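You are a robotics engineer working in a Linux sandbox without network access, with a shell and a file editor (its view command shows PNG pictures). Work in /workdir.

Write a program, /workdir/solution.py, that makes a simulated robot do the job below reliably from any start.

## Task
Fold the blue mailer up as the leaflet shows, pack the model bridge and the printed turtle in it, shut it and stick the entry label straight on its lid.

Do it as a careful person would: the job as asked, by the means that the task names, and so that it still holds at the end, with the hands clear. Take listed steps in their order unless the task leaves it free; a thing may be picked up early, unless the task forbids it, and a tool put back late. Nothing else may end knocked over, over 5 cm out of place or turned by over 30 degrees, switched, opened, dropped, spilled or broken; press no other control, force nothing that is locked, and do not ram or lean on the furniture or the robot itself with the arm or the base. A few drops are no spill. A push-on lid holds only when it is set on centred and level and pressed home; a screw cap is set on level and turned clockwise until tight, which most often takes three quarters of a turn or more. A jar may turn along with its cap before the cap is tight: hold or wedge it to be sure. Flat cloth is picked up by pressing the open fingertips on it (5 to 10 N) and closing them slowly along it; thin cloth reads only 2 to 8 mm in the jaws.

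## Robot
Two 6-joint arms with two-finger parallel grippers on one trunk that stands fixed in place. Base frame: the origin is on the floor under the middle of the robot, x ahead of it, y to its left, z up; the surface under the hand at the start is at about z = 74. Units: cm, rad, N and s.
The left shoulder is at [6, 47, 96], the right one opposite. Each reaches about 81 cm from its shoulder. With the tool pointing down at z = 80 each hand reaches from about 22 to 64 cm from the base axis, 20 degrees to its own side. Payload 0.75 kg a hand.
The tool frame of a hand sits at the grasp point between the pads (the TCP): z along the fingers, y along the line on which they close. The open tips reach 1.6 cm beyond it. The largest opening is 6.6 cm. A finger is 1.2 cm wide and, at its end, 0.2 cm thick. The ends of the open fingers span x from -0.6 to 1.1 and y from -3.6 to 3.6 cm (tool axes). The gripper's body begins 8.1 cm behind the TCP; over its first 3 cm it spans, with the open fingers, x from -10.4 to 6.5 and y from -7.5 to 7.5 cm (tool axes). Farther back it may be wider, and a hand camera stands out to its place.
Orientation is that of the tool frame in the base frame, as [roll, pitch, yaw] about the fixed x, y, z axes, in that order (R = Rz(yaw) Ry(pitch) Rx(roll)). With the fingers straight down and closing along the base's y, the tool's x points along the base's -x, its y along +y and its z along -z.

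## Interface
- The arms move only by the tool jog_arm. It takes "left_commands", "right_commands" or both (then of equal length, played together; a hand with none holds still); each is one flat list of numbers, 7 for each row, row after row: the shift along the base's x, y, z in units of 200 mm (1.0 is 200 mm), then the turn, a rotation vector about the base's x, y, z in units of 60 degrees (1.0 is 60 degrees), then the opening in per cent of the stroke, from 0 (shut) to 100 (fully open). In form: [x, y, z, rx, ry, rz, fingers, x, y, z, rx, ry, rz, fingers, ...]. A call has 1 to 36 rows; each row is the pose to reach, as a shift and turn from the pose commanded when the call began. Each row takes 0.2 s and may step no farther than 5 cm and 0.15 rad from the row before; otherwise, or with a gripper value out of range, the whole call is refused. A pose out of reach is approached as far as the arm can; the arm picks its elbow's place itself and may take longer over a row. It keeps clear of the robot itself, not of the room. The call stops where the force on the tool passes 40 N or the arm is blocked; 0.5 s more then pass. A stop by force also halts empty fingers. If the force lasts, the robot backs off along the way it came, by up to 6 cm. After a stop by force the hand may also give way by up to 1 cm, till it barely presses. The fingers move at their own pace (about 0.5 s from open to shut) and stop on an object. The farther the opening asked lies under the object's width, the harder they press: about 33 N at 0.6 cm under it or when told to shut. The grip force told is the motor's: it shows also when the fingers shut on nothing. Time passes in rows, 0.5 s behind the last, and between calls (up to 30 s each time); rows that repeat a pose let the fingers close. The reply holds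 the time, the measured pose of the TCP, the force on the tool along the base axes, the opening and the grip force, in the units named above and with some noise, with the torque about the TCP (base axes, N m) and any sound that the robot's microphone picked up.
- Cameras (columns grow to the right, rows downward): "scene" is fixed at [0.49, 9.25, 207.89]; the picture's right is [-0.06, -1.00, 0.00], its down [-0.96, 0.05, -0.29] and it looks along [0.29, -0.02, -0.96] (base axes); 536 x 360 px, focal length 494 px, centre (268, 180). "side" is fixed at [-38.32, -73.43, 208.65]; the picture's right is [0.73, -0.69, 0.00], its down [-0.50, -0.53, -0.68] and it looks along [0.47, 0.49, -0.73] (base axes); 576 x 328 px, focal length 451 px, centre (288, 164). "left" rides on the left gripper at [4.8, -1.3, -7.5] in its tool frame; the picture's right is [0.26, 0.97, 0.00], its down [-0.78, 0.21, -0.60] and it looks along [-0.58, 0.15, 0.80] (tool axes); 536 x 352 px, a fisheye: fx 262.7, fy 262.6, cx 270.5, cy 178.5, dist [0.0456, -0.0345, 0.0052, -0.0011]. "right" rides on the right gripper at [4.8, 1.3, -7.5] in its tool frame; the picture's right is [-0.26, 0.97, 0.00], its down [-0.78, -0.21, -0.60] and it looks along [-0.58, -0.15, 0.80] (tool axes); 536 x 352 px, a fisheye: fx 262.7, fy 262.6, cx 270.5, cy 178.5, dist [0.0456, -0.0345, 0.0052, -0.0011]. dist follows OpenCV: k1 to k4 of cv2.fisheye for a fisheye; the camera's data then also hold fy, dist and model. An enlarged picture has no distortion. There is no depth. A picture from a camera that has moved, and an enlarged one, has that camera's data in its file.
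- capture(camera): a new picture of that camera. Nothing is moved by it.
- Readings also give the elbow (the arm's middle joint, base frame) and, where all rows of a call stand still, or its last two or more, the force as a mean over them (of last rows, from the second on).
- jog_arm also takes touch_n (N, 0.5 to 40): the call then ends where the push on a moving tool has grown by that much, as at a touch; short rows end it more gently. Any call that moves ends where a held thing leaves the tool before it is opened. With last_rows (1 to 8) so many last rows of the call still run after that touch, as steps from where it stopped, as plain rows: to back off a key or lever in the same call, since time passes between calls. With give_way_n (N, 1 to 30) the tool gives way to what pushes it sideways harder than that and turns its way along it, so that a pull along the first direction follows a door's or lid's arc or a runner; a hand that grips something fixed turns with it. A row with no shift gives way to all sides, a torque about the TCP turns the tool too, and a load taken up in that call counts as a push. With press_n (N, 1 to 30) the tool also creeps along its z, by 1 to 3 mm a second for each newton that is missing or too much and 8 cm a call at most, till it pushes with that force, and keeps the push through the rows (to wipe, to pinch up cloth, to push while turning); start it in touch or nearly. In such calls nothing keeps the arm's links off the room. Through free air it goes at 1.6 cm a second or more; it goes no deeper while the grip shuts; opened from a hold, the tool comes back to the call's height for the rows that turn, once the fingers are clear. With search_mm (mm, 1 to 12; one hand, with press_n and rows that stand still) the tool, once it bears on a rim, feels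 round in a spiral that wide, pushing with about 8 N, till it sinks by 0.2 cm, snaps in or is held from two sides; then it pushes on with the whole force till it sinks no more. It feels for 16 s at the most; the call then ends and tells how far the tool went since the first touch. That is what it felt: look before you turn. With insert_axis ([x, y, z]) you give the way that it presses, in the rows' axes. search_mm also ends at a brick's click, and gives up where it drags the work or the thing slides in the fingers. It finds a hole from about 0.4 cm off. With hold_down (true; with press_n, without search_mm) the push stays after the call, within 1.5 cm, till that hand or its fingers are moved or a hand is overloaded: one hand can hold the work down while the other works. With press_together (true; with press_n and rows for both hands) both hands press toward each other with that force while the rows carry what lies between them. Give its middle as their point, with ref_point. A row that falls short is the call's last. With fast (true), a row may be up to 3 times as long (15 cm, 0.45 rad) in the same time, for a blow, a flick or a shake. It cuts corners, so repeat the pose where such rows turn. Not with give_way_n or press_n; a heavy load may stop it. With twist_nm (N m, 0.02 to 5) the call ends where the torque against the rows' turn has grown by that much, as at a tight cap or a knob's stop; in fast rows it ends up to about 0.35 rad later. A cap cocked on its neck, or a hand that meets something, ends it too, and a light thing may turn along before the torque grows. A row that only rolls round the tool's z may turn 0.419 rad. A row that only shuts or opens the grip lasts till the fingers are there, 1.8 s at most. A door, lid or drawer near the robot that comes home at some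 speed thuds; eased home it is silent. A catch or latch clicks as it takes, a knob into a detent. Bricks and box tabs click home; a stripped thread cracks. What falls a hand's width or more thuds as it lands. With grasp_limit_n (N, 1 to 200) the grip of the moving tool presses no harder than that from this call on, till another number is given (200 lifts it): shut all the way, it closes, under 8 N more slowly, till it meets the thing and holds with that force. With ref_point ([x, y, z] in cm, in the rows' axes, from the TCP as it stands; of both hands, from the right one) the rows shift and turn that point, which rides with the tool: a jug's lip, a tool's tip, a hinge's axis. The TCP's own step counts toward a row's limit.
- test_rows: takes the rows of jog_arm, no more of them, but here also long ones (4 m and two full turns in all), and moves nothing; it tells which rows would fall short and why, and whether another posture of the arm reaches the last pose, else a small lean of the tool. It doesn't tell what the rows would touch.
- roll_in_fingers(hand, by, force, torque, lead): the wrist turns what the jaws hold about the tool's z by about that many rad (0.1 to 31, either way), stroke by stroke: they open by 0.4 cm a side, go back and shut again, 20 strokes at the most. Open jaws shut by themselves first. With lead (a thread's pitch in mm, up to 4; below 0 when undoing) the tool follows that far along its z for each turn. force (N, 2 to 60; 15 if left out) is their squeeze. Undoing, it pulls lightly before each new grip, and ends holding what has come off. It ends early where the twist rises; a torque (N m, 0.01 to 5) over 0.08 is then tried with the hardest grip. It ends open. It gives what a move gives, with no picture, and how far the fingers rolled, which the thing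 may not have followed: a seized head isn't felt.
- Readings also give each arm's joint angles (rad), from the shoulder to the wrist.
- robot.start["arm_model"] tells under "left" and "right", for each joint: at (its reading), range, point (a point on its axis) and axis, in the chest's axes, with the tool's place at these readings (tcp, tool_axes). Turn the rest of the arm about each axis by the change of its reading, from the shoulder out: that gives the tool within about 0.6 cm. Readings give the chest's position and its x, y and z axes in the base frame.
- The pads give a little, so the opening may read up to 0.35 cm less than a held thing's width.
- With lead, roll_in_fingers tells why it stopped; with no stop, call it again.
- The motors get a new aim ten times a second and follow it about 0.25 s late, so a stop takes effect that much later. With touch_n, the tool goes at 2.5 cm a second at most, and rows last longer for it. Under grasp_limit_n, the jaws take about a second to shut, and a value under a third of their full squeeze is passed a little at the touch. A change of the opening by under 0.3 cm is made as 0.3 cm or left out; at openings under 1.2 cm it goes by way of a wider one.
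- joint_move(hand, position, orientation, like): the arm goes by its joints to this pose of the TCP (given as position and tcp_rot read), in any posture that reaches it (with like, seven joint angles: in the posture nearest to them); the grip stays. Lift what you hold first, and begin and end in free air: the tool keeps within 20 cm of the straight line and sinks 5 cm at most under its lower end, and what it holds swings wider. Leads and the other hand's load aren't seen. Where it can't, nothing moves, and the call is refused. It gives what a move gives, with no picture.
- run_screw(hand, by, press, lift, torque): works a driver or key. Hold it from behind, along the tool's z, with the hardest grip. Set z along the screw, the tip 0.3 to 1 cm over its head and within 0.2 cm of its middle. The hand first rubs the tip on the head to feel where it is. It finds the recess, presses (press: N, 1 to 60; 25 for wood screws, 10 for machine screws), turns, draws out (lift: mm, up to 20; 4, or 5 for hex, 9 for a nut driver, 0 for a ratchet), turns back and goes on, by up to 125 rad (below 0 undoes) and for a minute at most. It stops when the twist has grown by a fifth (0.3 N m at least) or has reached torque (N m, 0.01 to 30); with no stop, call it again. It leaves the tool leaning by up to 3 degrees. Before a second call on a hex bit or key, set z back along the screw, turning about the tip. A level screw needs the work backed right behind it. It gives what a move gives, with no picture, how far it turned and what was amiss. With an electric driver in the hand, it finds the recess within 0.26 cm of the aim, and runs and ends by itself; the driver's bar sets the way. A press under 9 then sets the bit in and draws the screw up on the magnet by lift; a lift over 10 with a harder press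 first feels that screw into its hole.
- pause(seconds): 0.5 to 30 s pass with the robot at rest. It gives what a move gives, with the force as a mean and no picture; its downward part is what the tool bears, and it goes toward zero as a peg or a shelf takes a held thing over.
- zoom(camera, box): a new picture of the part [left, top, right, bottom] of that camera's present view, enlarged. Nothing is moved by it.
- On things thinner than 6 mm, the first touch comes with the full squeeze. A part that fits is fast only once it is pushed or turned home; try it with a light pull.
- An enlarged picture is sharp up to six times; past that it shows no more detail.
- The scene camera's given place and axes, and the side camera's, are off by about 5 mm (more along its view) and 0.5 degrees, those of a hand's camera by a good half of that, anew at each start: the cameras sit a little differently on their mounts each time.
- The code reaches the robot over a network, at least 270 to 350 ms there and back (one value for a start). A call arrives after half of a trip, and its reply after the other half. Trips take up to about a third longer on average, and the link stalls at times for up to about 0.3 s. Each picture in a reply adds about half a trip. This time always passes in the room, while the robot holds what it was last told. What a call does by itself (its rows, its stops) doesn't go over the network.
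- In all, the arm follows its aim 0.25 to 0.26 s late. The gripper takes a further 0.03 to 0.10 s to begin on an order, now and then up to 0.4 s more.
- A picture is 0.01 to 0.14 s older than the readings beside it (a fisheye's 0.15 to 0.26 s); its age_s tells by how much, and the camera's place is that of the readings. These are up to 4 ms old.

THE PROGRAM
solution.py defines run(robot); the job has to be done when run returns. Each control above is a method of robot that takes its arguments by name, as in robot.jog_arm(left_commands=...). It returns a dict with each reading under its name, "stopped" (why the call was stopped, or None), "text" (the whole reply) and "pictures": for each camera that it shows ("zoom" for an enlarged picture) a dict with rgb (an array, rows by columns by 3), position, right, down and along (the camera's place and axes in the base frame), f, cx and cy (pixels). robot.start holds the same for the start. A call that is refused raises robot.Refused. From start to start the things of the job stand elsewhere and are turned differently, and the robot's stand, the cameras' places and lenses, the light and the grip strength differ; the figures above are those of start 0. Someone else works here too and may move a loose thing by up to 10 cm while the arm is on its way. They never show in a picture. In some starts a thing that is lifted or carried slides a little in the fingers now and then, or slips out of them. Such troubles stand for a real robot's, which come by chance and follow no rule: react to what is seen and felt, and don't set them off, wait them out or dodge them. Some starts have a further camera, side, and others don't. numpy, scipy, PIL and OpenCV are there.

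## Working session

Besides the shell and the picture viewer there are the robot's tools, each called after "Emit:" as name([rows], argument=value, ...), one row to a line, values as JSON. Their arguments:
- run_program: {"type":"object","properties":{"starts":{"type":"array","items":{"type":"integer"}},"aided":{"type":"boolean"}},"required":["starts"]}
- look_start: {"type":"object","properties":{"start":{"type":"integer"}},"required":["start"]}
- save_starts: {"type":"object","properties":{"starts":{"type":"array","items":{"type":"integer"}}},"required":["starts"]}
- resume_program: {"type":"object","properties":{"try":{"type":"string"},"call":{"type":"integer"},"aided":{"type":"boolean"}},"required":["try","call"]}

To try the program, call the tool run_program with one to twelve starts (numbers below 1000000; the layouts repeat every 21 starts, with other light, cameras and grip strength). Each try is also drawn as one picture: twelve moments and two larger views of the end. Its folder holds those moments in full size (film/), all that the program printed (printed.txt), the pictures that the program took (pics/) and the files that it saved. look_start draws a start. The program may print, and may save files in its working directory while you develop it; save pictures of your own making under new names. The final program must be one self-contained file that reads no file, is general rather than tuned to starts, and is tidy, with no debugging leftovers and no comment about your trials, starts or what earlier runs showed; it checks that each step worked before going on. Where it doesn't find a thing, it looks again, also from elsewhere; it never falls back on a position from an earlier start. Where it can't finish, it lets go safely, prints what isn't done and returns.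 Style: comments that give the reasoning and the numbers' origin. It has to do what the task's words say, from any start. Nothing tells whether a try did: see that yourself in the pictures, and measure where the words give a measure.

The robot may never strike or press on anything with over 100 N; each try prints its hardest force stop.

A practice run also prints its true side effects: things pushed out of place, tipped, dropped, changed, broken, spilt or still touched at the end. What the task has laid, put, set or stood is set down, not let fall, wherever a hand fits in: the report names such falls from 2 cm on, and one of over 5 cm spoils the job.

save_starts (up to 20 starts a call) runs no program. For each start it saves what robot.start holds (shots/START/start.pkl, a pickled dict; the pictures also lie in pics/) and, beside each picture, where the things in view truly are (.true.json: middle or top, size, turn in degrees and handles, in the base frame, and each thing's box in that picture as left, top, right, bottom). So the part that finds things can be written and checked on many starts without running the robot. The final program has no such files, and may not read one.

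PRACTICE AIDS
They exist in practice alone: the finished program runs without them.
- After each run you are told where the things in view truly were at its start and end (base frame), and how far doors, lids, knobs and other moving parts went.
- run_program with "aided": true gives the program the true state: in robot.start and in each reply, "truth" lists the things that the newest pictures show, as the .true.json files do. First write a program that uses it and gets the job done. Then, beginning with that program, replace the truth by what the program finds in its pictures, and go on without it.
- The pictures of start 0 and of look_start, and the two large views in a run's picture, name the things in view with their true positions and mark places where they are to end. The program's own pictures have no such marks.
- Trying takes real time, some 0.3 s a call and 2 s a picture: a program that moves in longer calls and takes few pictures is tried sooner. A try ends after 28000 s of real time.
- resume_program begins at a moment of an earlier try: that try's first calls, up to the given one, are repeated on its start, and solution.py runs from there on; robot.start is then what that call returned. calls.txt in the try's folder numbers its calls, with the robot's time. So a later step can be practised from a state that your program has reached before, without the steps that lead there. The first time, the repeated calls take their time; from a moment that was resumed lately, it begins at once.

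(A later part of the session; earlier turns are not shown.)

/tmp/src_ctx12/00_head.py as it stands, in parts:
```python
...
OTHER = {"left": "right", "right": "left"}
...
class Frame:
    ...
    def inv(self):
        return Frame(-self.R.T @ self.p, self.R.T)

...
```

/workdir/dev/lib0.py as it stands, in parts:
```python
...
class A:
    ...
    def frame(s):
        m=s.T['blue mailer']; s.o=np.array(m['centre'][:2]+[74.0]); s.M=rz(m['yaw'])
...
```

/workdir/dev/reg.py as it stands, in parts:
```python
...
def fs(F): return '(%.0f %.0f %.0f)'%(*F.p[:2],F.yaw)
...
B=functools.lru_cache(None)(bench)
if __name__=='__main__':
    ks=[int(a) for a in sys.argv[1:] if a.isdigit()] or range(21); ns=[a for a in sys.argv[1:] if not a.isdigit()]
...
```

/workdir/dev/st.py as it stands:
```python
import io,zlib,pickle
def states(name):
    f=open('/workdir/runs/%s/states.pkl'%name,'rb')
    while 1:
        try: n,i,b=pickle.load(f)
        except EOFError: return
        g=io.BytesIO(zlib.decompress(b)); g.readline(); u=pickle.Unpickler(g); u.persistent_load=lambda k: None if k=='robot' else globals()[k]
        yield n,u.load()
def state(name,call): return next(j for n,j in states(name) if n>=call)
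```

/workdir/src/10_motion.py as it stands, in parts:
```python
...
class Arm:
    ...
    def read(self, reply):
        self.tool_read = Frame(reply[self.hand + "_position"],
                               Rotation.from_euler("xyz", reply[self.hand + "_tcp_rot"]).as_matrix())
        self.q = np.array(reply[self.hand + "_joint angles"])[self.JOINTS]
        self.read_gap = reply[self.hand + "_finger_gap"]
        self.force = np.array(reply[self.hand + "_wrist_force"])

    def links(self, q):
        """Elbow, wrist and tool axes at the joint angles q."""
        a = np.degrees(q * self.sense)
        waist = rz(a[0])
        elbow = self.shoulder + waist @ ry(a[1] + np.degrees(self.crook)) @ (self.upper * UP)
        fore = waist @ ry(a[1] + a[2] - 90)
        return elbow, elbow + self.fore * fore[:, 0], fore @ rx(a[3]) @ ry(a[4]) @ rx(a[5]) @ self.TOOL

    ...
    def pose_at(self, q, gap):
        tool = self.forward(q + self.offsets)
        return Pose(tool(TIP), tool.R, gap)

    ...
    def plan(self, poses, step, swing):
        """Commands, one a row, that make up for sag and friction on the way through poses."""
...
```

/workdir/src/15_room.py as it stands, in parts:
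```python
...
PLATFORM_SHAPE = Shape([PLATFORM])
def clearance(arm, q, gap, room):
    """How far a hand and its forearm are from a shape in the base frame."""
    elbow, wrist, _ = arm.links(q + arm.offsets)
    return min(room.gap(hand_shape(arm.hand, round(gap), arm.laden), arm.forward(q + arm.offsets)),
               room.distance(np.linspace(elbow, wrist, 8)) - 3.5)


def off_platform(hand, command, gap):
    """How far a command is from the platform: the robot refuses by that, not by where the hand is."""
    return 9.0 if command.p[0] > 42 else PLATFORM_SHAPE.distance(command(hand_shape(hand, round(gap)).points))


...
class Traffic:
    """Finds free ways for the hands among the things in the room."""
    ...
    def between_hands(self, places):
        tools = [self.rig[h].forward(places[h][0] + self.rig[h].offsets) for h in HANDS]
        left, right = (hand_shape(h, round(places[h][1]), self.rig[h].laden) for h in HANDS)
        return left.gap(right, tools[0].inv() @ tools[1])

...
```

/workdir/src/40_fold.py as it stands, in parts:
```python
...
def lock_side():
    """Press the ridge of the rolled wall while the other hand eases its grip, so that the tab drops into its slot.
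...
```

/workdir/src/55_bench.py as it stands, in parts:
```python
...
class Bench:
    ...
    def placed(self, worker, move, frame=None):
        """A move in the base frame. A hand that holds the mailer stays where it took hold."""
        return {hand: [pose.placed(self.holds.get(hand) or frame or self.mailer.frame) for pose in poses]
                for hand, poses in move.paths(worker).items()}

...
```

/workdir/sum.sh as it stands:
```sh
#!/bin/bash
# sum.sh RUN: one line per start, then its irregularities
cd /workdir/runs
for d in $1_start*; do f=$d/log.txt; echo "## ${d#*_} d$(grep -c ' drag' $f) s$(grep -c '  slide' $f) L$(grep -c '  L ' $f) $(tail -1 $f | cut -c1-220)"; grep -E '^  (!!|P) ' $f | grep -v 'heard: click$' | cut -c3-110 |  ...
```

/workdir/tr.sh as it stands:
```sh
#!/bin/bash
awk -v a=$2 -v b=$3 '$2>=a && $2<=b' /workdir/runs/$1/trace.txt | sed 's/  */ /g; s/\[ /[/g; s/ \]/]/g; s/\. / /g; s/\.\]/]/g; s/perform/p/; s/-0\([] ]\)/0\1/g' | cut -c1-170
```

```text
truly, parts that move: blue mailer left back ear turns from 90 (shut) to 0 (open) degrees: 0 at the start, -78.3 to 157.8 on the way, 89.4 at the end; blue mailer left wall top turns from 90 (shut) to 0 (open) degrees: -0 at the start, -0.1 to 97.7 on the way, 94.5 at the end; blue mailer left inner wall turns from 90 (shut) to 0 (open) degrees: -0 at the start, -0 to 111.1 on the way, 84.7 at the end; blue mailer left outer wall turns from 90 (shut) to 0 (open) degrees: -0 at the start, -0.1 to 90.5 on the way, 89.5 at the end; blue mailer right outer wall turns from 90 (shut) to 0 (open) degrees: -0 at the start, -0 to 90.4 on the way, 89.5 at the end; blue mailer right back ear turns from 90 (shut) to 0 (open) degrees: 0 at the start, -76.8 to 158.8 on the way, 89.4 at the end; blue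 mailer right wall top turns from 90 (shut) to 0 (open) degrees: -0 at the start, -0.1 to 94.7 on the way, 93.9 at the end; blue mailer left lid wing turns from 90 (shut) to 0 (open) degrees: 0 at the start, 0 to 151.2 on the way, 89.8 at the end

start 50: the program ran to its end; ended at 1194 s after 511 calls; force stops 0; side effects: none; picture: runs/102_start50/film.png
truly, at the start (base frame, cm): blue mailer middle [40.7, -3.6, 74.1], turned -110.0 degrees; model bridge middle [57.1, 11.9, 74.9], turned 65.0 degrees; blue mailer inside top [41.1, -3.8, 74.3], turned -110.0 degrees; printed turtle middle [36.7, 25.0, 74.8], turned 46.0 degrees; entry label middle [48.6, -34.1, 81.5], turned -99.0 degrees; blue mailer left front ear middle [37.3, 8.7, 74.1], turned to -0.0 degrees (shut 90.0, open 0.0); blue mailer front wall middle [33.6, -1.1, 74.1], turned to 0.0 degrees (shut 90.0, open 0.0); blue mailer left outer wall middle [44.6, 7.4, 74.1], turned to -0.0 degrees (shut 90.0, open 0.0); blue mailer left wall top middle [45.7, 10.4, 74.1], turned to -0.0 degrees (shut 90.0, open 0.0); blue mailer left inner wall middle [46.8, 13.3, 74.1], turned to -0.0 degrees (shut 90.0, open 0.0); blue mailer left back ear middle [51.1, 3.8, 74.1], turned to 0.0 degrees (shut 90.0, open 0.0); blue mailer right wall top middle [35.6, -17.6, 74.1], turned to -0.0 degrees (shut 90.0, open 0.0); blue mailer right outer wall middle [36.7, -14.6, 74.1], turned to -0.0 degrees (shut 90.0, open 0.0); blue mailer right front ear middle [30.2, -11.0, 74.1], turned to -0.0 degrees (shut 90.0, open 0.0); blue mailer right inner wall middle [34.6, -20.6, 74.1], turned to -0.0 degrees (shut 90.0, open 0.0); blue mailer back wall middle [47.7, -6.2, 74.1], turned to -0.0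 degrees (shut 90.0, open 0.0)
truly, at the end (base frame, cm): blue mailer middle [39.3, 0.4, 74.1], turned -101.0 degrees; model bridge middle [39.6, 3.3, 75.2], turned 79.0 degrees; blue mailer inside top [39.7, 0.3, 74.3], turned -101.0 degrees; printed turtle middle [37.8, -3.1, 75.1], turned 167.0 degrees; entry label middle [38.8, -1.3, 79.8], turned -100.0 degrees; label feeder middle [53.3, -34.8, 77.7], turned -99.0 degrees
truly, parts that move: blue mailer left front ear turns from 90 (shut) to 0 (open) degrees: -0 at the start, -27.8 to 154.7 on the way, 89.4 at the end; blue mailer front wall turns from 90 (shut) to 0 (open) degrees: 0 at the start, 0 to 148.5 on the way, 89.1 at the end; blue mailer left outer wall turns from 90 (shut) to 0 (open) degrees: -0 at the start, -0 to 90.4 on the way, 89.5 at the end; blue mailer left wall top turns from 90 (shut) to 0 (open) degrees: -0 at the start, -0.1 to 98.1 on the way, 94.8 at the end; blue mailer left inner wall turns from 90 (shut) to 0 (open) degrees: -0 at the start, -0 to 101.9 on the way, 84.4 at the end; blue mailer left back ear turns from 90 (shut) to 0 (open) degrees: 0 at the start, -77.4 to 158.9 on the way, 89.4 at the end; blue mailer right wall top turns from 90 (shut) to 0 (open) degrees: -0 at the start, -0.2 to 93.6 on the way, 93.4 at the end; blue mailer right outer wall turns from 90 (shut) to 0 (open) degrees: -0 at the start, -0 to 90.5 on the way, 89.5 at the end

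start 51: the program ran to its end; ended at 1336 s after 586 calls; force stops 1, the hardest at 44 N; side effects: cp label is still touched; picture: runs/102_start51/film.png
truly, at the start (base frame, cm): blue mailer middle [30.5, -18.1, 74.1], turned -100.0 degrees; model bridge middle [42.2, 13.6, 74.9], turned -140.0 degrees; blue mailer inside top [30.9, -18.1, 74.3], turned -100.0 degrees; printed turtle middle [24.5, 15.7, 74.8], turned -97.0 degrees; entry label middle [45.0, -37.3, 81.5], turned -105.0 degrees; label feeder middle [49.7, -38.5, 77.7], turned -105.0 degrees; blue mailer right lid wing middle [43.5, -30.2, 74.1], turned to 0.0 degrees (shut 90.0, open 0.0); blue mailer left inner wall middle [33.5, -0.3, 74.1], turned to -0.0 degrees (shut 90.0, open 0.0); blue mailer right back ear middle [36.0, -29.6, 74.1], turned to 0.0 degrees (shut 90.0, open 0.0); blue mailer left wall top middle [33.0, -3.4, 74.1], turned to -0.0 degrees (shut 90.0, open 0.0); blue mailer left outer wall middle [32.5, -6.5, 74.1], turned to -0.0 degrees (shut 90.0, open 0.0); blue mailer right inner wall middle [27.5, -35.8, 74.1], turned to -0.0 degrees (shut 90.0, open 0.0); blue mailer right wall top middle [28.0, -32.7, 74.1], turned to -0.0 degrees (shut 90.0, open 0.0); blue mailer left back ear middle [39.5, -8.9, 74.1], turned to 0.0 degrees (shut 90.0, open 0.0); blue mailer right outer wall middle [28.5, -29.6, 74.1], turned to -0.0 degrees (shut 90.0, open 0.0); blue mailer left front ear middle [25.0, -6.5, 74.1], turned to -0.0 degrees (shut 90.0, open 0.0)
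truly, at the end (base frame, cm): blue mailer middle [39.3, -1.3, 74.1], turned -101.0 degrees; model bridge middle [39.6, 1.5, 75.2], turned -100.0 degrees; blue mailer inside top [39.7, -1.4, 74.3], turned -101.0 degrees; printed turtle middle [39.2, -5.0, 75.1], turned -11.0 degrees; entry label middle [34.0, -40.2, 90.7], turned -97.0 degrees; label feeder middle [49.7, -38.5, 77.7], turned -105.0 degrees; blue mailer right wall top middle [37.7, -9.7, 79.8], turned to 94.0 degrees (shut 90.0, open 0.0); blue mailer right outer wall middle [37.6, -10.0, 77.0], turned to 89.5 degrees (shut 90.0, open 0.0); blue mailer right front ear middle [35.0, -9.2, 76.9], turned to 89.4 degrees (shut 90.0, open 0.0); blue mailer right back ear middle [40.2, -10.2, 76.8], turned to 89.4 degrees (shut 90.0, open 0.0); blue mailer right inner wall middle [37.7, -9.3, 77.0], turned to 85.2 degrees (shut 90.0, open 0.0); blue mailer right lid wing middle [38.0, -8.9, 77.6], turned to 89.7 degrees (shut 90.0, open 0.0); blue mailer lid middle [39.3, -1.3, 79.6], turned to 91.5 degrees (shut 90.0, open 0.0); blue mailer tuck flap middle [35.0, -0.5, 76.9], turned to 88.1 degrees (shut 90.0, open 0.0); blue mailer front wall middle [34.7, -0.4, 77.0], turned to 89.1 degrees (shut 90.0, open 0.0); blue mailer back wall middle [43.8, -2.2, 77.0], turned to 91.3 degrees (shut 90.0, open 0.0)
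truly, parts that move: blue mailer right lid wing turns from 90 (shut) to 0 (open) degrees: 0 at the start, -7.7 to 150.7 on the way, 89.7 at the end; blue mailer left inner wall turns from 90 (shut) to 0 (open) degrees: -0 at the start, -0.4 to 108.8 on the way, 84.8 at the end; blue mailer right back ear turns from 90 (shut) to 0 (open) degrees: 0 at the start, -76.6 to 160.2 on the way, 89.4 at the end; blue mailer left wall top turns from 90 (shut) to 0 (open) degrees: -0 at the start, -0.2 to 98.6 on the way, 94.5 at the end; blue mailer left outer wall turns from 90 (shut) to 0 (open) degrees: -0 at the start, -0.1 to 90.5 on the way, 89.5 at the end; blue mailer right inner wall turns from 90 (shut) to 0 (open) degrees: -0 at the start, -0 to 112.2 on the way, 85.2 at the end; blue mailer right wall top turns from 90 (shut) to 0 (open) degrees: -0 at the start, -0.2 to 94.2 on the way, 94 at the end; blue mailer left back ear turns from 90 (shut) to 0 (open) degrees: 0 at the start, -77.7 to 155.7 on the way, 89.4 at the end

start 53: the program ran to its end; ended at 157 s after 84 calls; force stops 0; side effects: none; picture: runs/102_start53/film.png
truly, at the start (base frame, cm): blue mailer middle [42.2, 7.8, 74.1], turned 46.0 degrees; model bridge middle [53.2, 36.8, 74.9], turned 54.0 degrees; blue mailer inside top [41.9, 8.1, 74.3], turned 46.0 degrees; printed turtle middle [62.5, 12.3, 74.8], turned -155.0 degrees; entry label middle [47.5, -19.5, 81.5], turned -125.0 degrees; blue mailer right lid wing middle [38.3, 25.1, 74.1], turned to 0.0 degrees (shut 90.0, open 0.0); blue mailer right back ear middle [44.2, 20.5, 74.1], turned to 0.0 degrees (shut 90.0, open 0.0); blue mailer left inner wall middle [29.8, -5.2, 74.1], turned to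 0.0 degrees (shut 90.0, open 0.0); blue mailer left wall top middle [31.9, -2.9, 74.1], turned to -0.0 degrees (shut 90.0, open 0.0); blue mailer left front ear middle [40.3, -4.8, 74.1], turned to -0.0 degrees (shut 90.0, open 0.0); blue mailer left outer wall middle [34.1, -0.6, 74.1], turned to -0.0 degrees (shut 90.0, open 0.0); blue mailer lid middle [31.5, 18.1, 74.1], turned to -0.0 degrees (shut 90.0, open 0.0); blue mailer right wall top middle [52.6, 18.6, 74.1], turned to -0.0 degrees (shut 90.0, open 0.0); blue mailer tuck flap middle [26.5, 22.9, 74.1], turned to -0.0 degrees (shut 90.0, open 0.0); blue mailer right inner wall middle [54.7, 20.8, 74.1], turned to -0.0 degrees (shut 90.0, open 0.0); blue mailer right outer wall middle [50.3, 16.3, 74.1], turned to -0.0 degrees (shut 90.0, open 0.0)
truly, at the end (base frame, cm): blue mailer middle [42.2, 7.8, 74.1], turned 46.0 degrees; model bridge middle [53.2, 36.8, 74.9], turned 54.0 degrees; blue mailer inside top [41.9, 8.1, 74.3], turned 46.0 degrees; printed turtle middle [67.4, 5.7, 74.8], turned -150.0 degrees; entry label middle [47.5, -19.5, 81.5], turned -125.0 degrees; blue mailer right lid wing middle [38.3, 25.1, 74.1], turned to 0.0 degrees (shut 90.0, open 0.0); blue mailer tuck flap middle [26.5, 22.9, 74.1], turned to -0.0 degrees (shut 90.0, open 0.0); blue mailer lid middle [31.5, 18.1, 74.1], turned to -0.0 degrees (shut 90.0, open 0.0); blue mailer right back ear middle [44.2, 20.5, 74.1], turned to 0.0 degrees (shut 90.0, open 0.0); label feeder middle [51.4, -22.2, 77.7], turned -125.0 degrees; blue mailer back wall middle [36.8, 13.0, 74.1], turned to -0.0 degrees (shut 90.0, open 0.0)
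truly, parts that move: blue mailer right lid wing turns from 90 (shut) to 0 (open) degrees: 0 at the start, 0 to 0 on the way, 0 at the end; blue mailer right back ear turns from 90 (shut) to 0 (open) degrees: 0 at the start, 0 to 0 on the way, 0 at the end; blue mailer left inner wall turns from 90 (shut) to 0 (open) degrees: 0 at the start, 0 to 0 on the way, 0 at the end; blue mailer left wall top turns from 90 (shut) to 0 (open) degrees: -0 at the start, -0 to -0 on the way, -0 at the end; blue mailer left front ear turns from 90 (shut) to 0 (open) degrees: -0 at the start, -0 to -0 on the way, -0 at the end; blue mailer left outer wall turns from 90 (shut) to 0 (open) degrees: -0 at the start, -0 to -0 on the way, -0 at the end; blue mailer lid turns from 90 (shut) to 0 (open) degrees: -0 at the start, -0 to -0 on the way, -0 at the end; blue mailer right wall top turns from 90 (shut) to 0 (open) degrees: -0 at the start, -0 to -0 on the way, -0 at the end

start 55: the program ran to its end; ended at 813 s after 353 calls; force stops 9, the hardest at 46 N; side effects: none; picture: runs/102_start55/film.png
truly, at the start (base frame, cm): blue mailer middle [29.8, -9.0, 74.1], turned -75.0 degrees; model bridge middle [44.5, 15.3, 74.9], turned 132.0 degrees; blue mailer inside top [30.2, -8.9, 74.3], turned -75.0 degrees; printed turtle middle [46.8, 26.4, 74.8], turned -13.0 degrees; entry label middle [47.8, -35.9, 81.5], turned -108.0 degrees; blue mailer left back ear middle [34.2, 3.0, 74.1], turned to 0.0 degrees (shut 90.0, open 0.0); blue mailer left inner wall middle [25.2, 8.3, 74.1], turned to -0.0 degrees (shut 90.0, open 0.0); blue mailer left wall top middle [26.0, 5.4, 74.1], turned to -0.0 degrees (shut 90.0, open 0.0); blue mailer left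 lid wing middle [41.7, 4.2, 74.1], turned to 0.0 degrees (shut 90.0, open 0.0); blue mailer left outer wall middle [26.8, 2.3, 74.1], turned to -0.0 degrees (shut 90.0, open 0.0); blue mailer left front ear middle [20.0, -0.8, 74.1], turned to -0.0 degrees (shut 90.0, open 0.0); blue mailer back wall middle [37.1, -7.1, 74.1], turned to -0.0 degrees (shut 90.0, open 0.0); blue mailer lid middle [44.2, -5.2, 74.1], turned to -0.0 degrees (shut 90.0, open 0.0); blue mailer tuck flap middle [50.9, -3.4, 74.1], turned to -0.0 degrees (shut 90.0, open 0.0); blue mailer right outer wall middle [32.8, -20.3, 74.1], turned to -0.0 degrees (shut 90.0, open 0.0); blue mailer right wall top middle [33.7, -23.4, 74.1], turned to -0.0 degrees (shut 90.0, open 0.0)
truly, at the end (base frame, cm): blue mailer middle [39.9, 17.0, 74.1], turned -110.0 degrees; model bridge middle [38.4, 51.6, 74.9], turned 179.0 degrees; blue mailer inside top [40.2, 16.9, 74.3], turned -110.0 degrees; printed turtle middle [46.8, 45.9, 74.8], turned 0.0 degrees; entry label middle [47.8, -35.9, 81.5], turned -108.0 degrees; blue mailer left front ear middle [38.2, 28.6, 76.8], turned to -23.7 degrees (shut 90.0, open 0.0); blue mailer left inner wall middle [46.0, 33.9, 74.3], turned to 0.3 degrees (shut 90.0, open 0.0); label feeder middle [52.4, -37.4, 77.7], turned -108.0 degrees; blue mailer left wall top middle [45.0, 31.0, 74.2], turned to 0.5 degrees (shut 90.0, open 0.0); blue mailer left outer wall middle [43.9, 28.0, 74.2], turned to 0.5 degrees (shut 90.0, open 0.0); blue mailer left back ear middle [45.7, 24.0, 77.1], turned to 87.0 degrees (shut 90.0, open 0.0); blue mailer front wall middle [35.4, 18.6, 77.0], turned to 87.7 degrees (shut 90.0, open 0.0); blue mailer left lid wing middle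 [51.9, 22.9, 82.4], turned to 22.5 degrees (shut 90.0, open 0.0); blue mailer back wall middle [44.7, 15.3, 77.0], turned to 80.8 degrees (shut 90.0, open 0.0); blue mailer lid middle [48.9, 13.7, 81.7], turned to -55.9 degrees (shut 90.0, open 0.0)
truly, parts that move: blue mailer left back ear turns from 90 (shut) to 0 (open) degrees: 0 at the start, -78.6 to 156.4 on the way, 87 at the end; blue mailer left inner wall turns from 90 (shut) to 0 (open) degrees: -0 at the start, -0 to 0.5 on the way, 0.3 at the end; blue mailer left wall top turns from 90 (shut) to 0 (open) degrees: -0 at the start, -0.1 to 0.7 on the way, 0.5 at the end; blue mailer left lid wing turns from 90 (shut) to 0 (open) degrees: 0 at the start, 0 to 57.2 on the way, 22.5 at the end; blue mailer left outer wall turns from 90 (shut) to 0 (open) degrees: -0 at the start, -0 to 3.9 on the way, 0.5 at the end; blue mailer left front ear turns from 90 (shut) to 0 (open) degrees: -0 at the start, -66.7 to 156.7 on the way, -23.7 at the end; blue mailer back wall turns from 90 (shut) to 0 (open) degrees: -0 at the start, -0 to 161 on the way, 80.8 at the end; blue mailer lid turns from 90 (shut) to 0 (open) degrees: -0 at the start, -100.2 to 11.1 on the way, -55.9 at the end

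start 56: the program ran to its end; ended at 1350 s after 586 calls; force stops 0; side effects: none; picture: runs/102_start56/film.png
truly, at the start (base frame, cm): blue mailer middle [37.8, 12.0, 74.1], turned -172.0 degrees; model bridge middle [35.0, 44.9, 74.9], turned 100.0 degrees; blue mailer inside top [37.9, 11.6, 74.3], turned -172.0 degrees; printed turtle middle [24.5, 37.9, 74.8], turned -34.0 degrees; entry label middle [35.6, -25.5, 81.5], turned -111.0 degrees; blue mailer right back ear middle [28.4, 3.3, 74.1], turned to 0.0 degrees (shut 90.0, open 0.0); blue mailer right lid wing middle [30.2, -4.0, 74.1], turned to 0.0 degrees (shut 90.0, open 0.0); blue mailer right outer wall middle [26.2, 10.4, 74.1], turned to -0.0 degrees (shut 90.0, open 0.0); blue mailer back wall middle [38.9, 4.6, 74.1], turned to -0.0 degrees (shut 90.0, open 0.0); blue mailer lid middle [39.9, -2.7, 74.1], turned to -0.0 degrees (shut 90.0, open 0.0); blue mailer right wall top middle [23.1, 10.0, 74.1], turned to -0.0 degrees (shut 90.0, open 0.0); blue mailer right inner wall middle [20.0, 9.6, 74.1], turned to -0.0 degrees (shut 90.0, open 0.0); blue mailer tuck flap middle [40.8, -9.6, 74.1], turned to -0.0 degrees (shut 90.0, open 0.0); blue mailer right front ear middle [26.4, 17.9, 74.1], turned to -0.0 degrees (shut 90.0, open 0.0); blue mailer left lid wing middle [49.5, -1.3, 74.1], turned to 0.0 degrees (shut 90.0, open 0.0); blue mailer front wall middle [36.8, 19.4, 74.1], turned to 0.0 degrees (shut 90.0, open 0.0)
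truly, at the end (base frame, cm): blue mailer middle [39.1, 44.3, 74.1], turned 153.0 degrees; model bridge middle [40.7, 46.6, 75.2], turned -27.0 degrees; blue mailer inside top [38.9, 43.9, 74.3], turned 153.0 degrees; printed turtle middle [34.6, 48.1, 75.1], turned 64.0 degrees; entry label middle [35.6, -25.5, 81.5], turned -111.0 degrees; label feeder middle [40.0, -27.3, 77.7], turned -111.0 degrees; blue mailer left wall top middle [46.7, 40.4, 79.8], turned to 93.2 degrees (shut 90.0, open 0.0); blue mailer left back ear middle [45.5, 38.1, 76.8], turned to 89.4 degrees (shut 90.0, open 0.0); blue mailer left lid wing middle [45.9, 40.7, 77.7], turned to 88.9 degrees (shut 90.0, open 0.0); blue mailer left outer wall middle [47.0, 40.3, 77.0], turned to 89.5 degrees (shut 90.0, open 0.0); blue mailer left inner wall middle [46.3, 40.6, 77.0], turned to 86.1 degrees (shut 90.0, open 0.0); blue mailer back wall middle [37.0, 40.2, 77.0], turned to 91.0 degrees (shut 90.0, open 0.0); blue mailer lid middle [39.0, 44.2, 79.7], turned to 90.9 degrees (shut 90.0, open 0.0); blue mailer left front ear middle [47.9, 42.8, 76.9], turned to 89.4 degrees (shut 90.0, open 0.0); leaflet middle [76.9, 3.0, 87.3], turned -83.0 degrees; blue mailer tuck flap middle [41.0, 48.2, 77.1], turned to 88.7 degrees (shut 90.0, open 0.0)
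truly, parts that move: blue mailer right back ear turns from 90 (shut) to 0 (open) degrees: 0 at the start, -77.8 to 161.9 on the way, 89.4 at the end; blue mailer right lid wing turns from 90 (shut) to 0 (open) degrees: 0 at the start, -7 to 151.2 on the way, 88.9 at the end; blue mailer right outer wall turns from 90 (shut) to 0 (open) degrees: -0 at the start, -0 to 90.5 on the way, 89.5 at the end; blue mailer back wall turns from 90 (shut) to 0 (open) degrees: -0 at the start, -0 to 160.8 on the way, 91 at the end; blue mailer lid turns from 90 (shut) to 0 (open) degrees: -0 at the start, -98 to 91.5 on the way, 90.9 at the end; blue mailer right wall top turns from 90 (shut) to 0 (open) degrees: -0 at the start, -0.1 to 93.8 on the way, 93.3 at the end; blue mailer right inner wall turns from 90 (shut) to 0 (open) degrees: -0 at the start, -0 to 110.9 on the way, 86 at the end; blue mailer tuck flap turns from 90 (shut) to 0 (open) degrees: -0 at the start, -0 to 124.6 on the way, 88.7 at the end
```

```bash
cd /workdir; ./sum.sh 102 4 | cut -c1-170
```

```text
## start41 d2 s4 L18 == 14: call 521, 1240 s sim, 1811 real
!! 228 left hand out of reach, approached as far as the arm can: row 25 (row 25: the arm would meet the robo
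!! 229 left hand out of reach, approached as far as the arm can: row 1 (row 1: the arm would meet the robot'
!! 234 stopped in row 10 (right hand): the held thing left the tool; the commanded pose is now the measured 
## start42 d2 s5 L17 == 14: call 507, 1133 s sim, 1668 real
!! 256 stopped in row 36 (left hand): the arm was blocked (hand on the robot's body); the commanded pose is 
!! 309 stopped in row 21 (left hand): the held thing left the tool; the commanded pose is now the measured o
!! 423 stopped in row 24 (right hand): FORCE at 47 N 
!! 465 stopped in row 2 (right hand): the held thing left the tool; the commanded pose is now the measured o
## start43 d3 s3 L13 FAIL 5 fold and lock the right side wall 429 Trouble('the right side wall springs open') side_wall:2038
!! 301 left hand out of reach, approached as far as the arm can: row 25 (row 25: the arm would meet the robo
!! 302 left hand out of reach, approached as far as the arm can: row 1 (row 1: the arm would meet the robot'
!! 304 left hand out of reach, approached as far as the arm can: row 3 (row 3: the arm would meet the robot'
!! 340 left hand out of reach, approached as far as the arm can: row 24 (row 24: the arm would meet the robo
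## start45 d4 s8 L14 FAIL 5 fold and lock the right side wall 464 Trouble('the right side wall springs open') side_wall:2038
!! 321 left hand out of reach, approached as far as the arm can: row 26 (row 26: the arm would meet the robo
!! 322 left hand out of reach, approached as far as the arm can: row 1 (row 1: the arm would meet the robot'
!! 324 left hand out of reach, approached as far as the arm can: row 2 (row 2: the arm would meet the robot'
!! 326 stopped in row 17 (left hand): FORCE at 42 N 
## start46 d4 s4 L21 == 14: call 616, 1333 s sim, 2000 real
!! 292 stopped in row 21 (right hand): the held thing left the tool; the commanded pose is now the measured 
!! 294 stopped in row 4 (right hand): the held thing left the tool; the commanded pose is now the measured o
!! 303 left hand out of reach, approached as far as the arm can: row 26 (row 26: the arm would meet the robo
!! 304 left hand out of reach, approached as far as the arm can: row 1 (row 1: the arm would meet the robot'
## start47 d6 s7 L10 FAIL 5 fold and lock the right side wall 470 Trouble('the right side wall springs open') side_wall:2038
!! 53 stopped in row 2 (left hand): the held thing left the tool; the commanded pose is now the measured one
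P 53 Once more: the turtle is not in the fingers.
!! 59 stopped in row 1 (left hand): FORCE at 40 N 
!! 387 left hand out of reach, approached as far as the arm can: row 26 (row 26: the arm would meet the robo
## start48 d2 s7 L19 == 14: call 541, 1250 s sim, 1836 real
!! 238 stopped in row 4 (right hand): the held thing left the tool; the commanded pose is now the measured o
!! 247 left hand out of reach, approached as far as the arm can: row 27 (row 27: the arm would meet the robo
!! 248 left hand out of reach, approached as far as the arm can: row 1 (row 1: the arm would meet the robot'
!! 250 left hand out of reach, approached as far as the arm can: row 3 (row 3: the arm would meet the robot'
## start50 d3 s5 L17 == 14: call 511, 1193 s sim, 1715 real
!! 306 stopped in row 4 (left hand): the held thing left the tool; the commanded pose is now the measured on
## start51 d4 s5 L20 FAIL 14 stick the label on 586 Trouble('a hand was stopped on its way') travel:1734 < park:1745 < stand_back:1800 < stick_label:2149
!! 48 stopped in row 1 (left hand): the held thing left the tool; the commanded pose is now the measured one
!! 51 stopped in row 1 (left hand): the held thing left the tool; the commanded pose is now the measured one
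P 51 Once more: a hand was stopped on its way.
!! 277 stopped in row 35 (left hand): the arm was blocked (hand on the robot's body); the commanded pose is 
## start53 d0 s0 L0 FAIL 1 fold the back wall up 84 Trouble('the back wall does not stay up') back_wall:2002
P 47 Once more: the hand cannot get at the turtle.
P 50 Once more: the hand cannot get at the turtle.
P 53 Once more: the hand cannot get at the turtle.
P 56 Once more: the hand cannot get at the turtle.
## start55 d2 s1 L12 FAIL 5 fold and lock the right side wall 353 Trouble('the right side wall springs open') side_wall:2038
!! 240 stopped in row 2 (left hand): FORCE at 40 N 
!! 241 stopped in row 23 (left hand): the arm was blocked; the commanded pose is now the measured one
!! 243 stopped in row 3 (left hand): FORCE at 46 N 
P 273 Once more: the mailer does not lie still.
## start56 d2 s10 L19 FAIL 13 shut the lid 586 Trouble('the mailer is nowhere to be seen') search:1653 < look:1707 < lid:2110
!! 279 left hand out of reach, approached as far as the arm can: row 26 (row 26: the arm would meet the robo
!! 280 left hand out of reach, approached as far as the arm can: row 1 (row 1: the arm would meet the robot'
!! 282 left hand out of reach, approached as far as the arm can: row 1 (row 1: the arm would meet the robot'
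!! 284 left hand out of reach, approached as far as the arm can: row 10 (row 10: the arm would meet the robo
```

```bash
cd /workdir && ./tr.sh 102_start43 300 306 | cut -c1-150; ./tr.sh 102_start42 255 258; cat > /tmp/a6.py <<'E'
import sys; sys.argv=sys.argv[:1]
exec(open('/workdir/dev/reg.py').read().replace("__name__=='__main__'","False")); exec(open('/workdir/dev/st.py').read())
for name,call,w in(('102_start43',300,'right'),('102_start42',255,'right')):
    j=state(name,call); rig=j.rig; h=OTHER[w]; a=rig[h]; T=Traffic(rig,[])
    poses=j.placed(w,lock_side()[0])[h]; print(name,fs(j.mailer.frame),a.range[3:].round(2).tolist())
    for i,(c,g,q,*_) in enumerate(a.plan(poses,2,True),1):
        if i%4==1: print(i,j.mailer.frame.inv()(a.pose_at(q,g).p),np.round(q[3:],2).tolist(),'hh %.1f'%T.between_hands({h:(q,g),w:(rig[w].goal,0)}),'plat %.1f %.1f'%(off_platform(h,c,g),clearance(a,q,g,PLATFORM_SHAPE)),a.links(q)[1])
E
OMP_NUM_THREADS=1 python3 /tmp/a6.py
```

```text
 m 300 f l [-12.5 -0.5 8] e[0 0 0.1] F[4 7 -3] g4.0
 !! 301 left hand out of reach, approached as far as the arm can: row 25 (row 25: the arm would meet the robot's body; short by 0.4 cm and
 m 301 f l [-5.4 -2.7 9.2] e[0 0 0] F[3 0 2] g1.8
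 !! 302 left hand out of reach, approached as far as the arm can: row 1 (row 1: the arm would meet the robot's body; short by 0.9 cm and 0
 m 302 f l [-5.4 -2.7 9.2] e[0 0 0] F[1 2 2] g0.8
 m 303 f l [-5.4 -2.7 9.2] e[0 0 -0.1] F[1 0 2] g0.8 | r [8.5 1.7 3] e[-0.1 0 0.1] F[-2 2 2] g1.4
 !! 304 left hand out of reach, approached as far as the arm can: row 3 (row 3: the arm would meet the robot's body; short by 0.8 cm and 0
 m 304 f l [-3.6 -2.2 10] e[0 0 0] F[-1 0 1] g0.0
 m 305 f l [-3.6 -2.2 10] e[0.1 0 0.1] F[-2 -2 2] g0.0 | r [8.5 1.7 3] e[0 0 0] F[11 -8 1] g0.8
 m 306 f l [10.3 -1.9 7.3] e[-0.4 4 2] F[-24 -5 7] g0.0
 m 255 f l [-12.5 -0.5 8] e[0.1 0 0.1] F[6 5 -2] g4.0
 !! 256 stopped in row 36 (left hand): the arm was blocked (hand on the robot's body); the commanded pose is now the measured one
 m 256 f l [-0.6 -4 12.2] e[0 0 0] F[-4 1 4] g0.9
 !! 257 heard: click
 m 257 f l [10.3 -1.9 6.3] e[0 0 -0.2] F[-3 0 29] g0.0
 m 258 f l [10.3 -1.9 6.3] e[0 0 -0.3] F[-2 0 30] g0.0 | r [8.5 1.7 3] e[0 0 -0.1] F[1 0 2] g1.5
102_start43 (37 7 -90) [[-3.05, 3.05], [-1.83, 2.2], [-3.05, 3.05]]
1 [-11.9  -0.7   8.1] [-0.05, 0.84, 0.46] hh 4.4 plat 12.1 11.6 [ 35.   19.6 103.6]
5 [-10.7  -1.1   8.3] [-0.29, 0.82, 0.28] hh 4.4 plat 10.5 9.8 [ 31.5  16.4 103.4]
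9 [-9.5 -1.5  8.5] [-0.53, 0.81, 0.09] hh 2.3 plat 7.5 7.2 [ 27.8  14.2 102.6]
13 [-8.3 -1.8  8.7] [-0.77, 0.79, -0.1] hh 2.2 plat 5.8 5.5 [ 24.2  13.  101.3]
17 [-7.1 -2.2  8.9] [-1.01, 0.78, -0.28] hh 3.9 plat 4.5 4.3 [21.2 12.7 99.8]
21 [-5.9 -2.6  9.1] [-1.25, 0.76, -0.47] hh 4.3 plat 1.4 0.9 [18.8 13.2 98.3]
25 [-4.7 -3.   9.3] [-1.49, 0.74, -0.66] hh 5.0 plat -0.2 -0.7 [17.2 14.2 97. ]
29 [-3.5 -3.4  9.5] [-1.73, 0.73, -0.85] hh 3.9 plat -1.0 -1.2 [16.4 15.4 96. ]
33 [-2.3 -3.8  9.7] [-1.97, 0.71, -1.03] hh 3.8 plat -0.6 -0.2 [16.2 16.7 95.2]
37 [-1.1 -4.1  9.9] [-2.21, 0.7, -1.22] hh 3.7 plat 1.7 1.2 [16.6 17.8 94.8]
41 [ 0.1 -4.5 10.1] [-2.45, 0.68, -1.41] hh 4.3 plat 1.7 1.6 [17.4 18.8 94.5]
45 [ 1.3 -4.9 10.3] [-2.69, 0.67, -1.59] hh 3.4 plat 1.7 1.7 [18.5 19.4 94.3]
49 [ 6.7 -3.1  8.5] [-2.6, 0.6, -1.69] hh 1.1 plat 3.7 3.1 [20.2 13.9 92.6]
102_start42 (38 4 -90) [[-3.05, 3.05], [-1.83, 2.2], [-3.05, 3.05]]
1 [-11.9  -0.7   8.1] [0.0, 0.91, 0.58] hh 4.5 plat 13.1 12.5 [ 36.3  17.7 103.7]
5 [-10.7  -1.1   8.3] [-0.23, 0.89, 0.38] hh 4.6 plat 10.8 10.6 [ 32.7  14.6 103.5]
9 [-9.5 -1.5  8.5] [-0.46, 0.87, 0.19] hh 2.5 plat 8.3 7.8 [ 29.1  12.5 102.7]
13 [-8.3 -1.8  8.7] [-0.69, 0.84, -0.01] hh 2.6 plat 6.5 6.1 [ 25.7  11.3 101.4]
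17 [-7.1 -2.2  8.9] [-0.92, 0.82, -0.21] hh 4.1 plat 4.9 4.8 [22.8 11.  99.9]
21 [-5.9 -2.6  9.1] [-1.16, 0.8, -0.41] hh 4.5 plat 2.8 1.9 [20.5 11.3 98.5]
25 [-4.7 -3.   9.3] [-1.39, 0.77, -0.61] hh 4.9 plat 0.8 -0.1 [19.  12.2 97.2]
29 [-3.5 -3.4  9.5] [-1.62, 0.75, -0.81] hh 3.9 plat -0.2 -0.6 [18.2 13.3 96.1]
33 [-2.3 -3.8  9.7] [-1.85, 0.73, -1.01] hh 3.8 plat 0.4 0.6 [18.  14.4 95.4]
37 [-1.1 -4.1  9.9] [-2.08, 0.7, -1.21] hh 3.7 plat 3.1 1.9 [18.3 15.4 94.9]
41 [ 0.1 -4.5 10.1] [-2.31, 0.68, -1.41] hh 4.3 plat 3.3 2.4 [19.  16.3 94.6]
45 [ 1.3 -4.9 10.3] [-2.54, 0.66, -1.6] hh 3.4 plat 3.7 2.1 [20.  16.9 94.4]
49 [ 6.7 -3.1  8.5] [-2.43, 0.59, -1.72] hh 1.1 plat 4.9 4.0 [21.8 11.4 92.7]
```

```bash
cd /workdir && ./tr.sh 102_start55 231 243 | cut -c1-140; echo; ./tr.sh 102_start51 560 586 | cut -c1-150; echo; grep -E '^  (L|l|P|slide)' runs/102_start56/log.txt | tail -5 | cut -c1-130;  ./tr.sh 102_start56 555 575 | cut -c1-150
```

```text
 m 232 f l [-2.6 -4.6 3.4] e[-0.1 0 -0.1] F[-2 0 20] g0.2 | r [19.4 0 11.5] e[0.1 0 0] F[-3 6 -2] g5.0
 l 235 (41.8 -1.2 -89) a0.99 e(-0.1 -0.1 0)
 m 236 f l [-2.6 -4.6 3.4] e[-0.1 0 -0.1] F[-2 -1 20] g0.2 | r [9.6 0 9] e[-0.3 -0.5 -0.1] F[5 -5 2] g5.0
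 m 237 f l [-2.6 -4.6 3.4] e[-0.1 0 -0.1] F[-4 -1 24] g0.2 | r [7.8 0.7 1.1] e[0.1 0.2 0.3] F[-2 2 3] g2.5
 m 238 f l [-2.6 -4.6 3.4] e[-0.1 0 -0.1] F[-4 -2 22] g0.2 | r [8.5 0.7 0.8] e[0 0.1 0.2] F[-1 1 -4] g0.8
 m 239 f l [-2.6 -4.6 3.4] e[-0.1 0.1 -0.1] F[-2 -2 22] g0.2 | r [8.5 1.7 3] e[-0.1 -0.6 -0.6] F[0 -1 -2] g1.2
 !! 240 stopped in row 2 (left hand): FORCE at 40 N 
 m 240 f l [-3.1 -4.7 2.4] e[0 0 0] F[0 1 0] g1.2
 !! 241 stopped in row 23 (left hand): the arm was blocked; the commanded pose is now the measured one
 m 241 f l [-4.8 -2.7 8] e[0 0 0] F[-5 -4 -2] g4.1
 m 242 f l [-8.5 1.9 2.4] e[4.1 -3.6 2.6] F[-8 -19 27] g4.3
 !! 243 stopped in row 3 (left hand): FORCE at 46 N 
 m 243 f l [-4.9 -1.2 4.5] e[0 0 0] F[-2 0 0] g5.2

 l 562 (40.0 -2.0 -102) a0.97 e(0.2 0.3 -1)
 m 563 f l [-8.4 0 7.5] e[0.1 -0.1 0.1] F[-2 -7 3] g0.0
 m 564 f l [-8.3 0 6.3] e[0 -0.2 -0.1] F[-1 -3 19] g0.0
 m 565 f l [-8.3 0 6.3] e[0 -0.3 -0.2] F[-1 -3 18] g0.0 | r [-0.5 -2.1 13.7] e[-0.2 -0.6 0] F[2 -1 2] g6.6
 m 566 f l [-8.3 0 6.3] e[0 -0.3 -0.2] F[-1 -3 18] g0.0 | r [-0.5 -1.4 8.9] e[0.2 0.5 0.2] F[-9 2 0] g6.1
 m 567 f l [-8.3 0 6.3] e[0 -0.3 -0.2] F[0 -3 18] g0.0 | r [-0.5 -0.9 8.4] e[0.2 0.2 -0.1] F[-9 1 0] g4.5
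 m 568 f l [-8.3 0 6.3] e[-0.1 -0.2 -0.2] F[0 -3 17] g0.0 | r [-0.5 -1.3 6.7] e[0.1 0.4 0.2] F[0 0 6] g4.7
 m 569 f l [-8.3 0 6.3] e[-0.1 -0.2 -0.2] F[1 -3 18] g0.0 | r [-0.5 -3.9 6.3] e[0.6 1.1 -0.4] F[0 2 6] g4.8
 m 570 f l [-8.3 0 6.3] e[-0.1 -0.1 -0.1] F[0 -1 17] g0.0 | r [-0.5 -5.7 6.1] e[0.4 -0.2 -0.3] F[5 -2 12] g4.7
 m 571 f l [-11.2 0 8.3] e[0 -0.1 0] F[2 8 -5] g0.0 | r [-0.5 -5.7 6.1] e[0.4 -0.3 -0.3] F[5 -1 14] g4.7
 m 572 f r [-0.5 -5.7 13] e[0 0 0] F[1 0 -5] g4.7
 m 573 f l [-48.4 -23.2 22] e[0 -0.1 0] F[-1 4 1] g0.0 | r [49.6 -3.2 22] e[-0.1 -0.1 0] F[0 0 -4] g4.7
 L 574 (39.9 -1.8 -101) a0.98 e(0.1 0.0 -0) lid=93 tf=88
 l 575 (39.9 -1.8 -101) a0.98 e(0.1 0.0 -0)
 label_in 576 None
 m 579 f r [37.1 7.4 8.9] e[0 -0.1 0.1] F[2 -2 4] g2.9
 m 580 f r [34.2 10.9 7.5] e[0.1 -0.1 -0.1] F[1 -3 0] g2.9
 m 581 f r [34.1 10.5 7.6] e[0 0.2 0.1] F[1 2 2] g0.0
 m 582 f r [33.7 4.6 10.3] e[-0.1 0.2 0.1] F[0 2 -6] g0.0
 !! 583 right hand out of reach, approached as far as the arm can: row 3 (row 3: the arm would meet the robot's body; short by 0.9 cm and 
 m 583 f l [-7.2 3.7 12] e[-34.9 -22.5 8.5] F[0 -4 -1] g0.0 | r [36.9 1.4 11.9] e[0 0 0] F[1 1 -8] g0.0
 P 583 Once more: a hand was stopped on its way.
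 m 585 f l [-42.1 -18.8 20.5] e[-35.8 -23.7 9.1] F[6 0 -2] g3.5
 !! 586 right hand out of reach, approached as far as the arm can: row 9 (row 9: the arm would meet the robot's body; short by 0.6 cm and 
 m 586 f l [-48.2 -22.9 22] e[-35.4 -24 8.8] F[5 1 -1] g3.5 | r [39.5 0.4 16.8] e[0 0 0] F[-2 1 -1] g0.0

  slide 504 (30.0 16.5 -115) got (29.7 16.4 -117)
  L 515 (29.7 16.4 -118) a0.96 e(0.1 0.0 -0) lid=-52 rlw=86/89
  slide 523 (40.0 -1.5 -100) got (40.1 -1.6 -100)
  L 554 (49.7 41.4 -168) a0.00 e(-1.8 -7.7 55) TILT 77 lid=-79/91* tf=88/88
  P 572 Once more: the mailer is nowhere to be seen.
 m 555 f l [20.4 -13.2 22] e[-0.1 0.1 0] F[-6 1 2] g6.6 | r [41.5 84.6 22] e[-0.1 0 0] F[-4 2 2] g6.6
 m 558 f r [31.8 68.3 16] e[0.2 0 0] F[4 1 0] g4.0
 m 559 f l [-2.5 -5.2 8.4] e[0 0.4 0.2] F[13 -2 1] g3.9
 m 563 f l [21.3 -5.4 22] e[0.1 -0.2 0] F[-5 -2 1] g3.9 | r [6.2 93.4 22] e[0 0 0.1] F[-1 0 -4] g4.0
 m 565 f r [-0.4 77.3 25] e[0 0 0] F[5 4 -3] g6.6
 m 567 f r [-6.3 56.1 25] e[0 -0.1 0] F[6 9 -2] g6.6
 m 569 f l [10.1 8 25] e[-0.1 0 0] F[4 -3 -1] g6.6
 m 571 f l [-1.8 26.5 25] e[-0.2 0.1 0.2] F[10 -8 -3] g6.6 | r [6.2 93.4 22] e[0 0 -0.1] F[-5 -1 1] g0.0
 P 572 Once more: the mailer is nowhere to be seen.
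 m 573 f r [6.2 93.5 21.9] e[0.1 0 -0.1] F[3 -1 -2] g3.5
 m 574 f l [21.3 -5.4 22] e[0.1 0 0.1] F[-5 -1 1] g6.6
```

```bash
cd /workdir && ./tr.sh 102_start56 523 554 | cut -c1-150; cat runs/102_start55/calls.txt | sed -n 239,242p; grep -h 'out of reach' runs/102_start51/log.txt | tail -3 | cut -c1-200
```

```text
 l 523 (40.1 -1.6 -100) a0.97 e(0.1 0.0 0)
 slide 523 (40.0 -1.5 -100) got (40.1 -1.6 -100)
 m 525 f l [-2.7 -4.7 8.4] e[0.2 0 0] F[3 3 -5] g4.0
 l 528 (40.4 -1.7 -102) a0.98 e(0.1 0.1 0)
 m 529 f l [-8.3 0 7.5] e[0 -0.1 -0.1] F[-1 -6 3] g0.0 | r [7.5 10.6 14.4] e[-0.1 0 -0.1] F[7 -7 -1] g6.6
 l 532 (40.4 -1.6 -102) a0.98 e(-0.1 0.1 0)
 m 533 f l [-8.3 0 7.5] e[0.1 -0.3 -0.3] F[1 4 -4] g0.0
 m 534 f l [-8.4 0 6.3] e[0 -0.3 -0.2] F[-1 -2 17] g0.0
 m 535 f l [-8.4 0 6.3] e[0 -0.3 -0.2] F[-2 -5 20] g0.0 | r [-0.5 -2.1 13.7] e[-0.3 -0.7 0] F[0 1 2] g6.6
 m 536 f l [-8.4 0 6.3] e[0 -0.3 -0.2] F[-2 -5 18] g0.0 | r [-0.5 -1.4 8.9] e[0.2 0.6 0.1] F[-9 3 -1] g6.3
 m 537 f l [-8.4 0 6.3] e[-0.1 -0.3 -0.2] F[-1 -5 20] g0.0 | r [-0.5 -0.9 8.4] e[0.1 0.2 0.2] F[-7 2 -1] g4.5
 m 538 f l [-8.4 0 6.3] e[-0.1 -0.3 -0.2] F[-2 -5 18] g0.0 | r [-0.5 -1.3 6.7] e[0.1 0.4 0.3] F[-1 -2 7] g4.7
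 m 539 f l [-8.4 0 6.3] e[-0.1 -0.3 -0.2] F[-2 -4 19] g0.0 | r [-0.5 -3.9 6.3] e[0.6 1.5 -0.2] F[-2 4 9] g4.7
 m 540 f l [-8.4 0 6.3] e[-0.1 -0.3 -0.3] F[-2 -3 18] g0.0 | r [-0.5 -5.7 6.1] e[0.5 -0.3 -0.2] F[4 -2 14] g4.6
 m 541 f l [-11.2 0 8.3] e[1.6 -1.5 -1.4] F[11 9 -16] g0.0 | r [-0.5 -5.7 6.1] e[-0.4 -1 0.2] F[-3 -1 13] g4.7
 m 542 f r [-0.5 -5.7 13] e[0.1 0.1 0.1] F[-1 0 -4] g4.7
 m 543 f l [-47.7 -23.7 22] e[0.1 -0.1 -0.1] F[-1 5 -1] g0.0 | r [50.2 -3.3 22] e[0.1 -0.1 0.1] F[-1 0 -4] g4.7
 m 547 f r [33.5 2.4 25] e[-0.1 0.1 0] F[4 -4 -2] g6.6
 m 549 f r [11.9 6.3 25] e[0 0 -0.2] F[10 -6 -2] g6.6
 m 551 f l [-34.5 -14.3 25] e[0 0 0] F[-2 -5 -3] g6.6
 L 554 (49.7 41.4 -168) a0.00 e(-1.8 -7.7 55) TILT 77 lid=-79/91* tf=88/88
239 527.6 s jog_arm
240 528.6 s jog_arm
241 534.6 s jog_arm
242 543.3 s jog_arm
  !! 583 right hand out of reach, approached as far as the arm can: row 3 (row 3: the arm would meet the robot's body; short by 0.9 cm and 
  !! 586 right hand out of reach, approached as far as the arm can: row 9 (row 9: the arm would meet the robot's body; short by 0.6 cm and 
```

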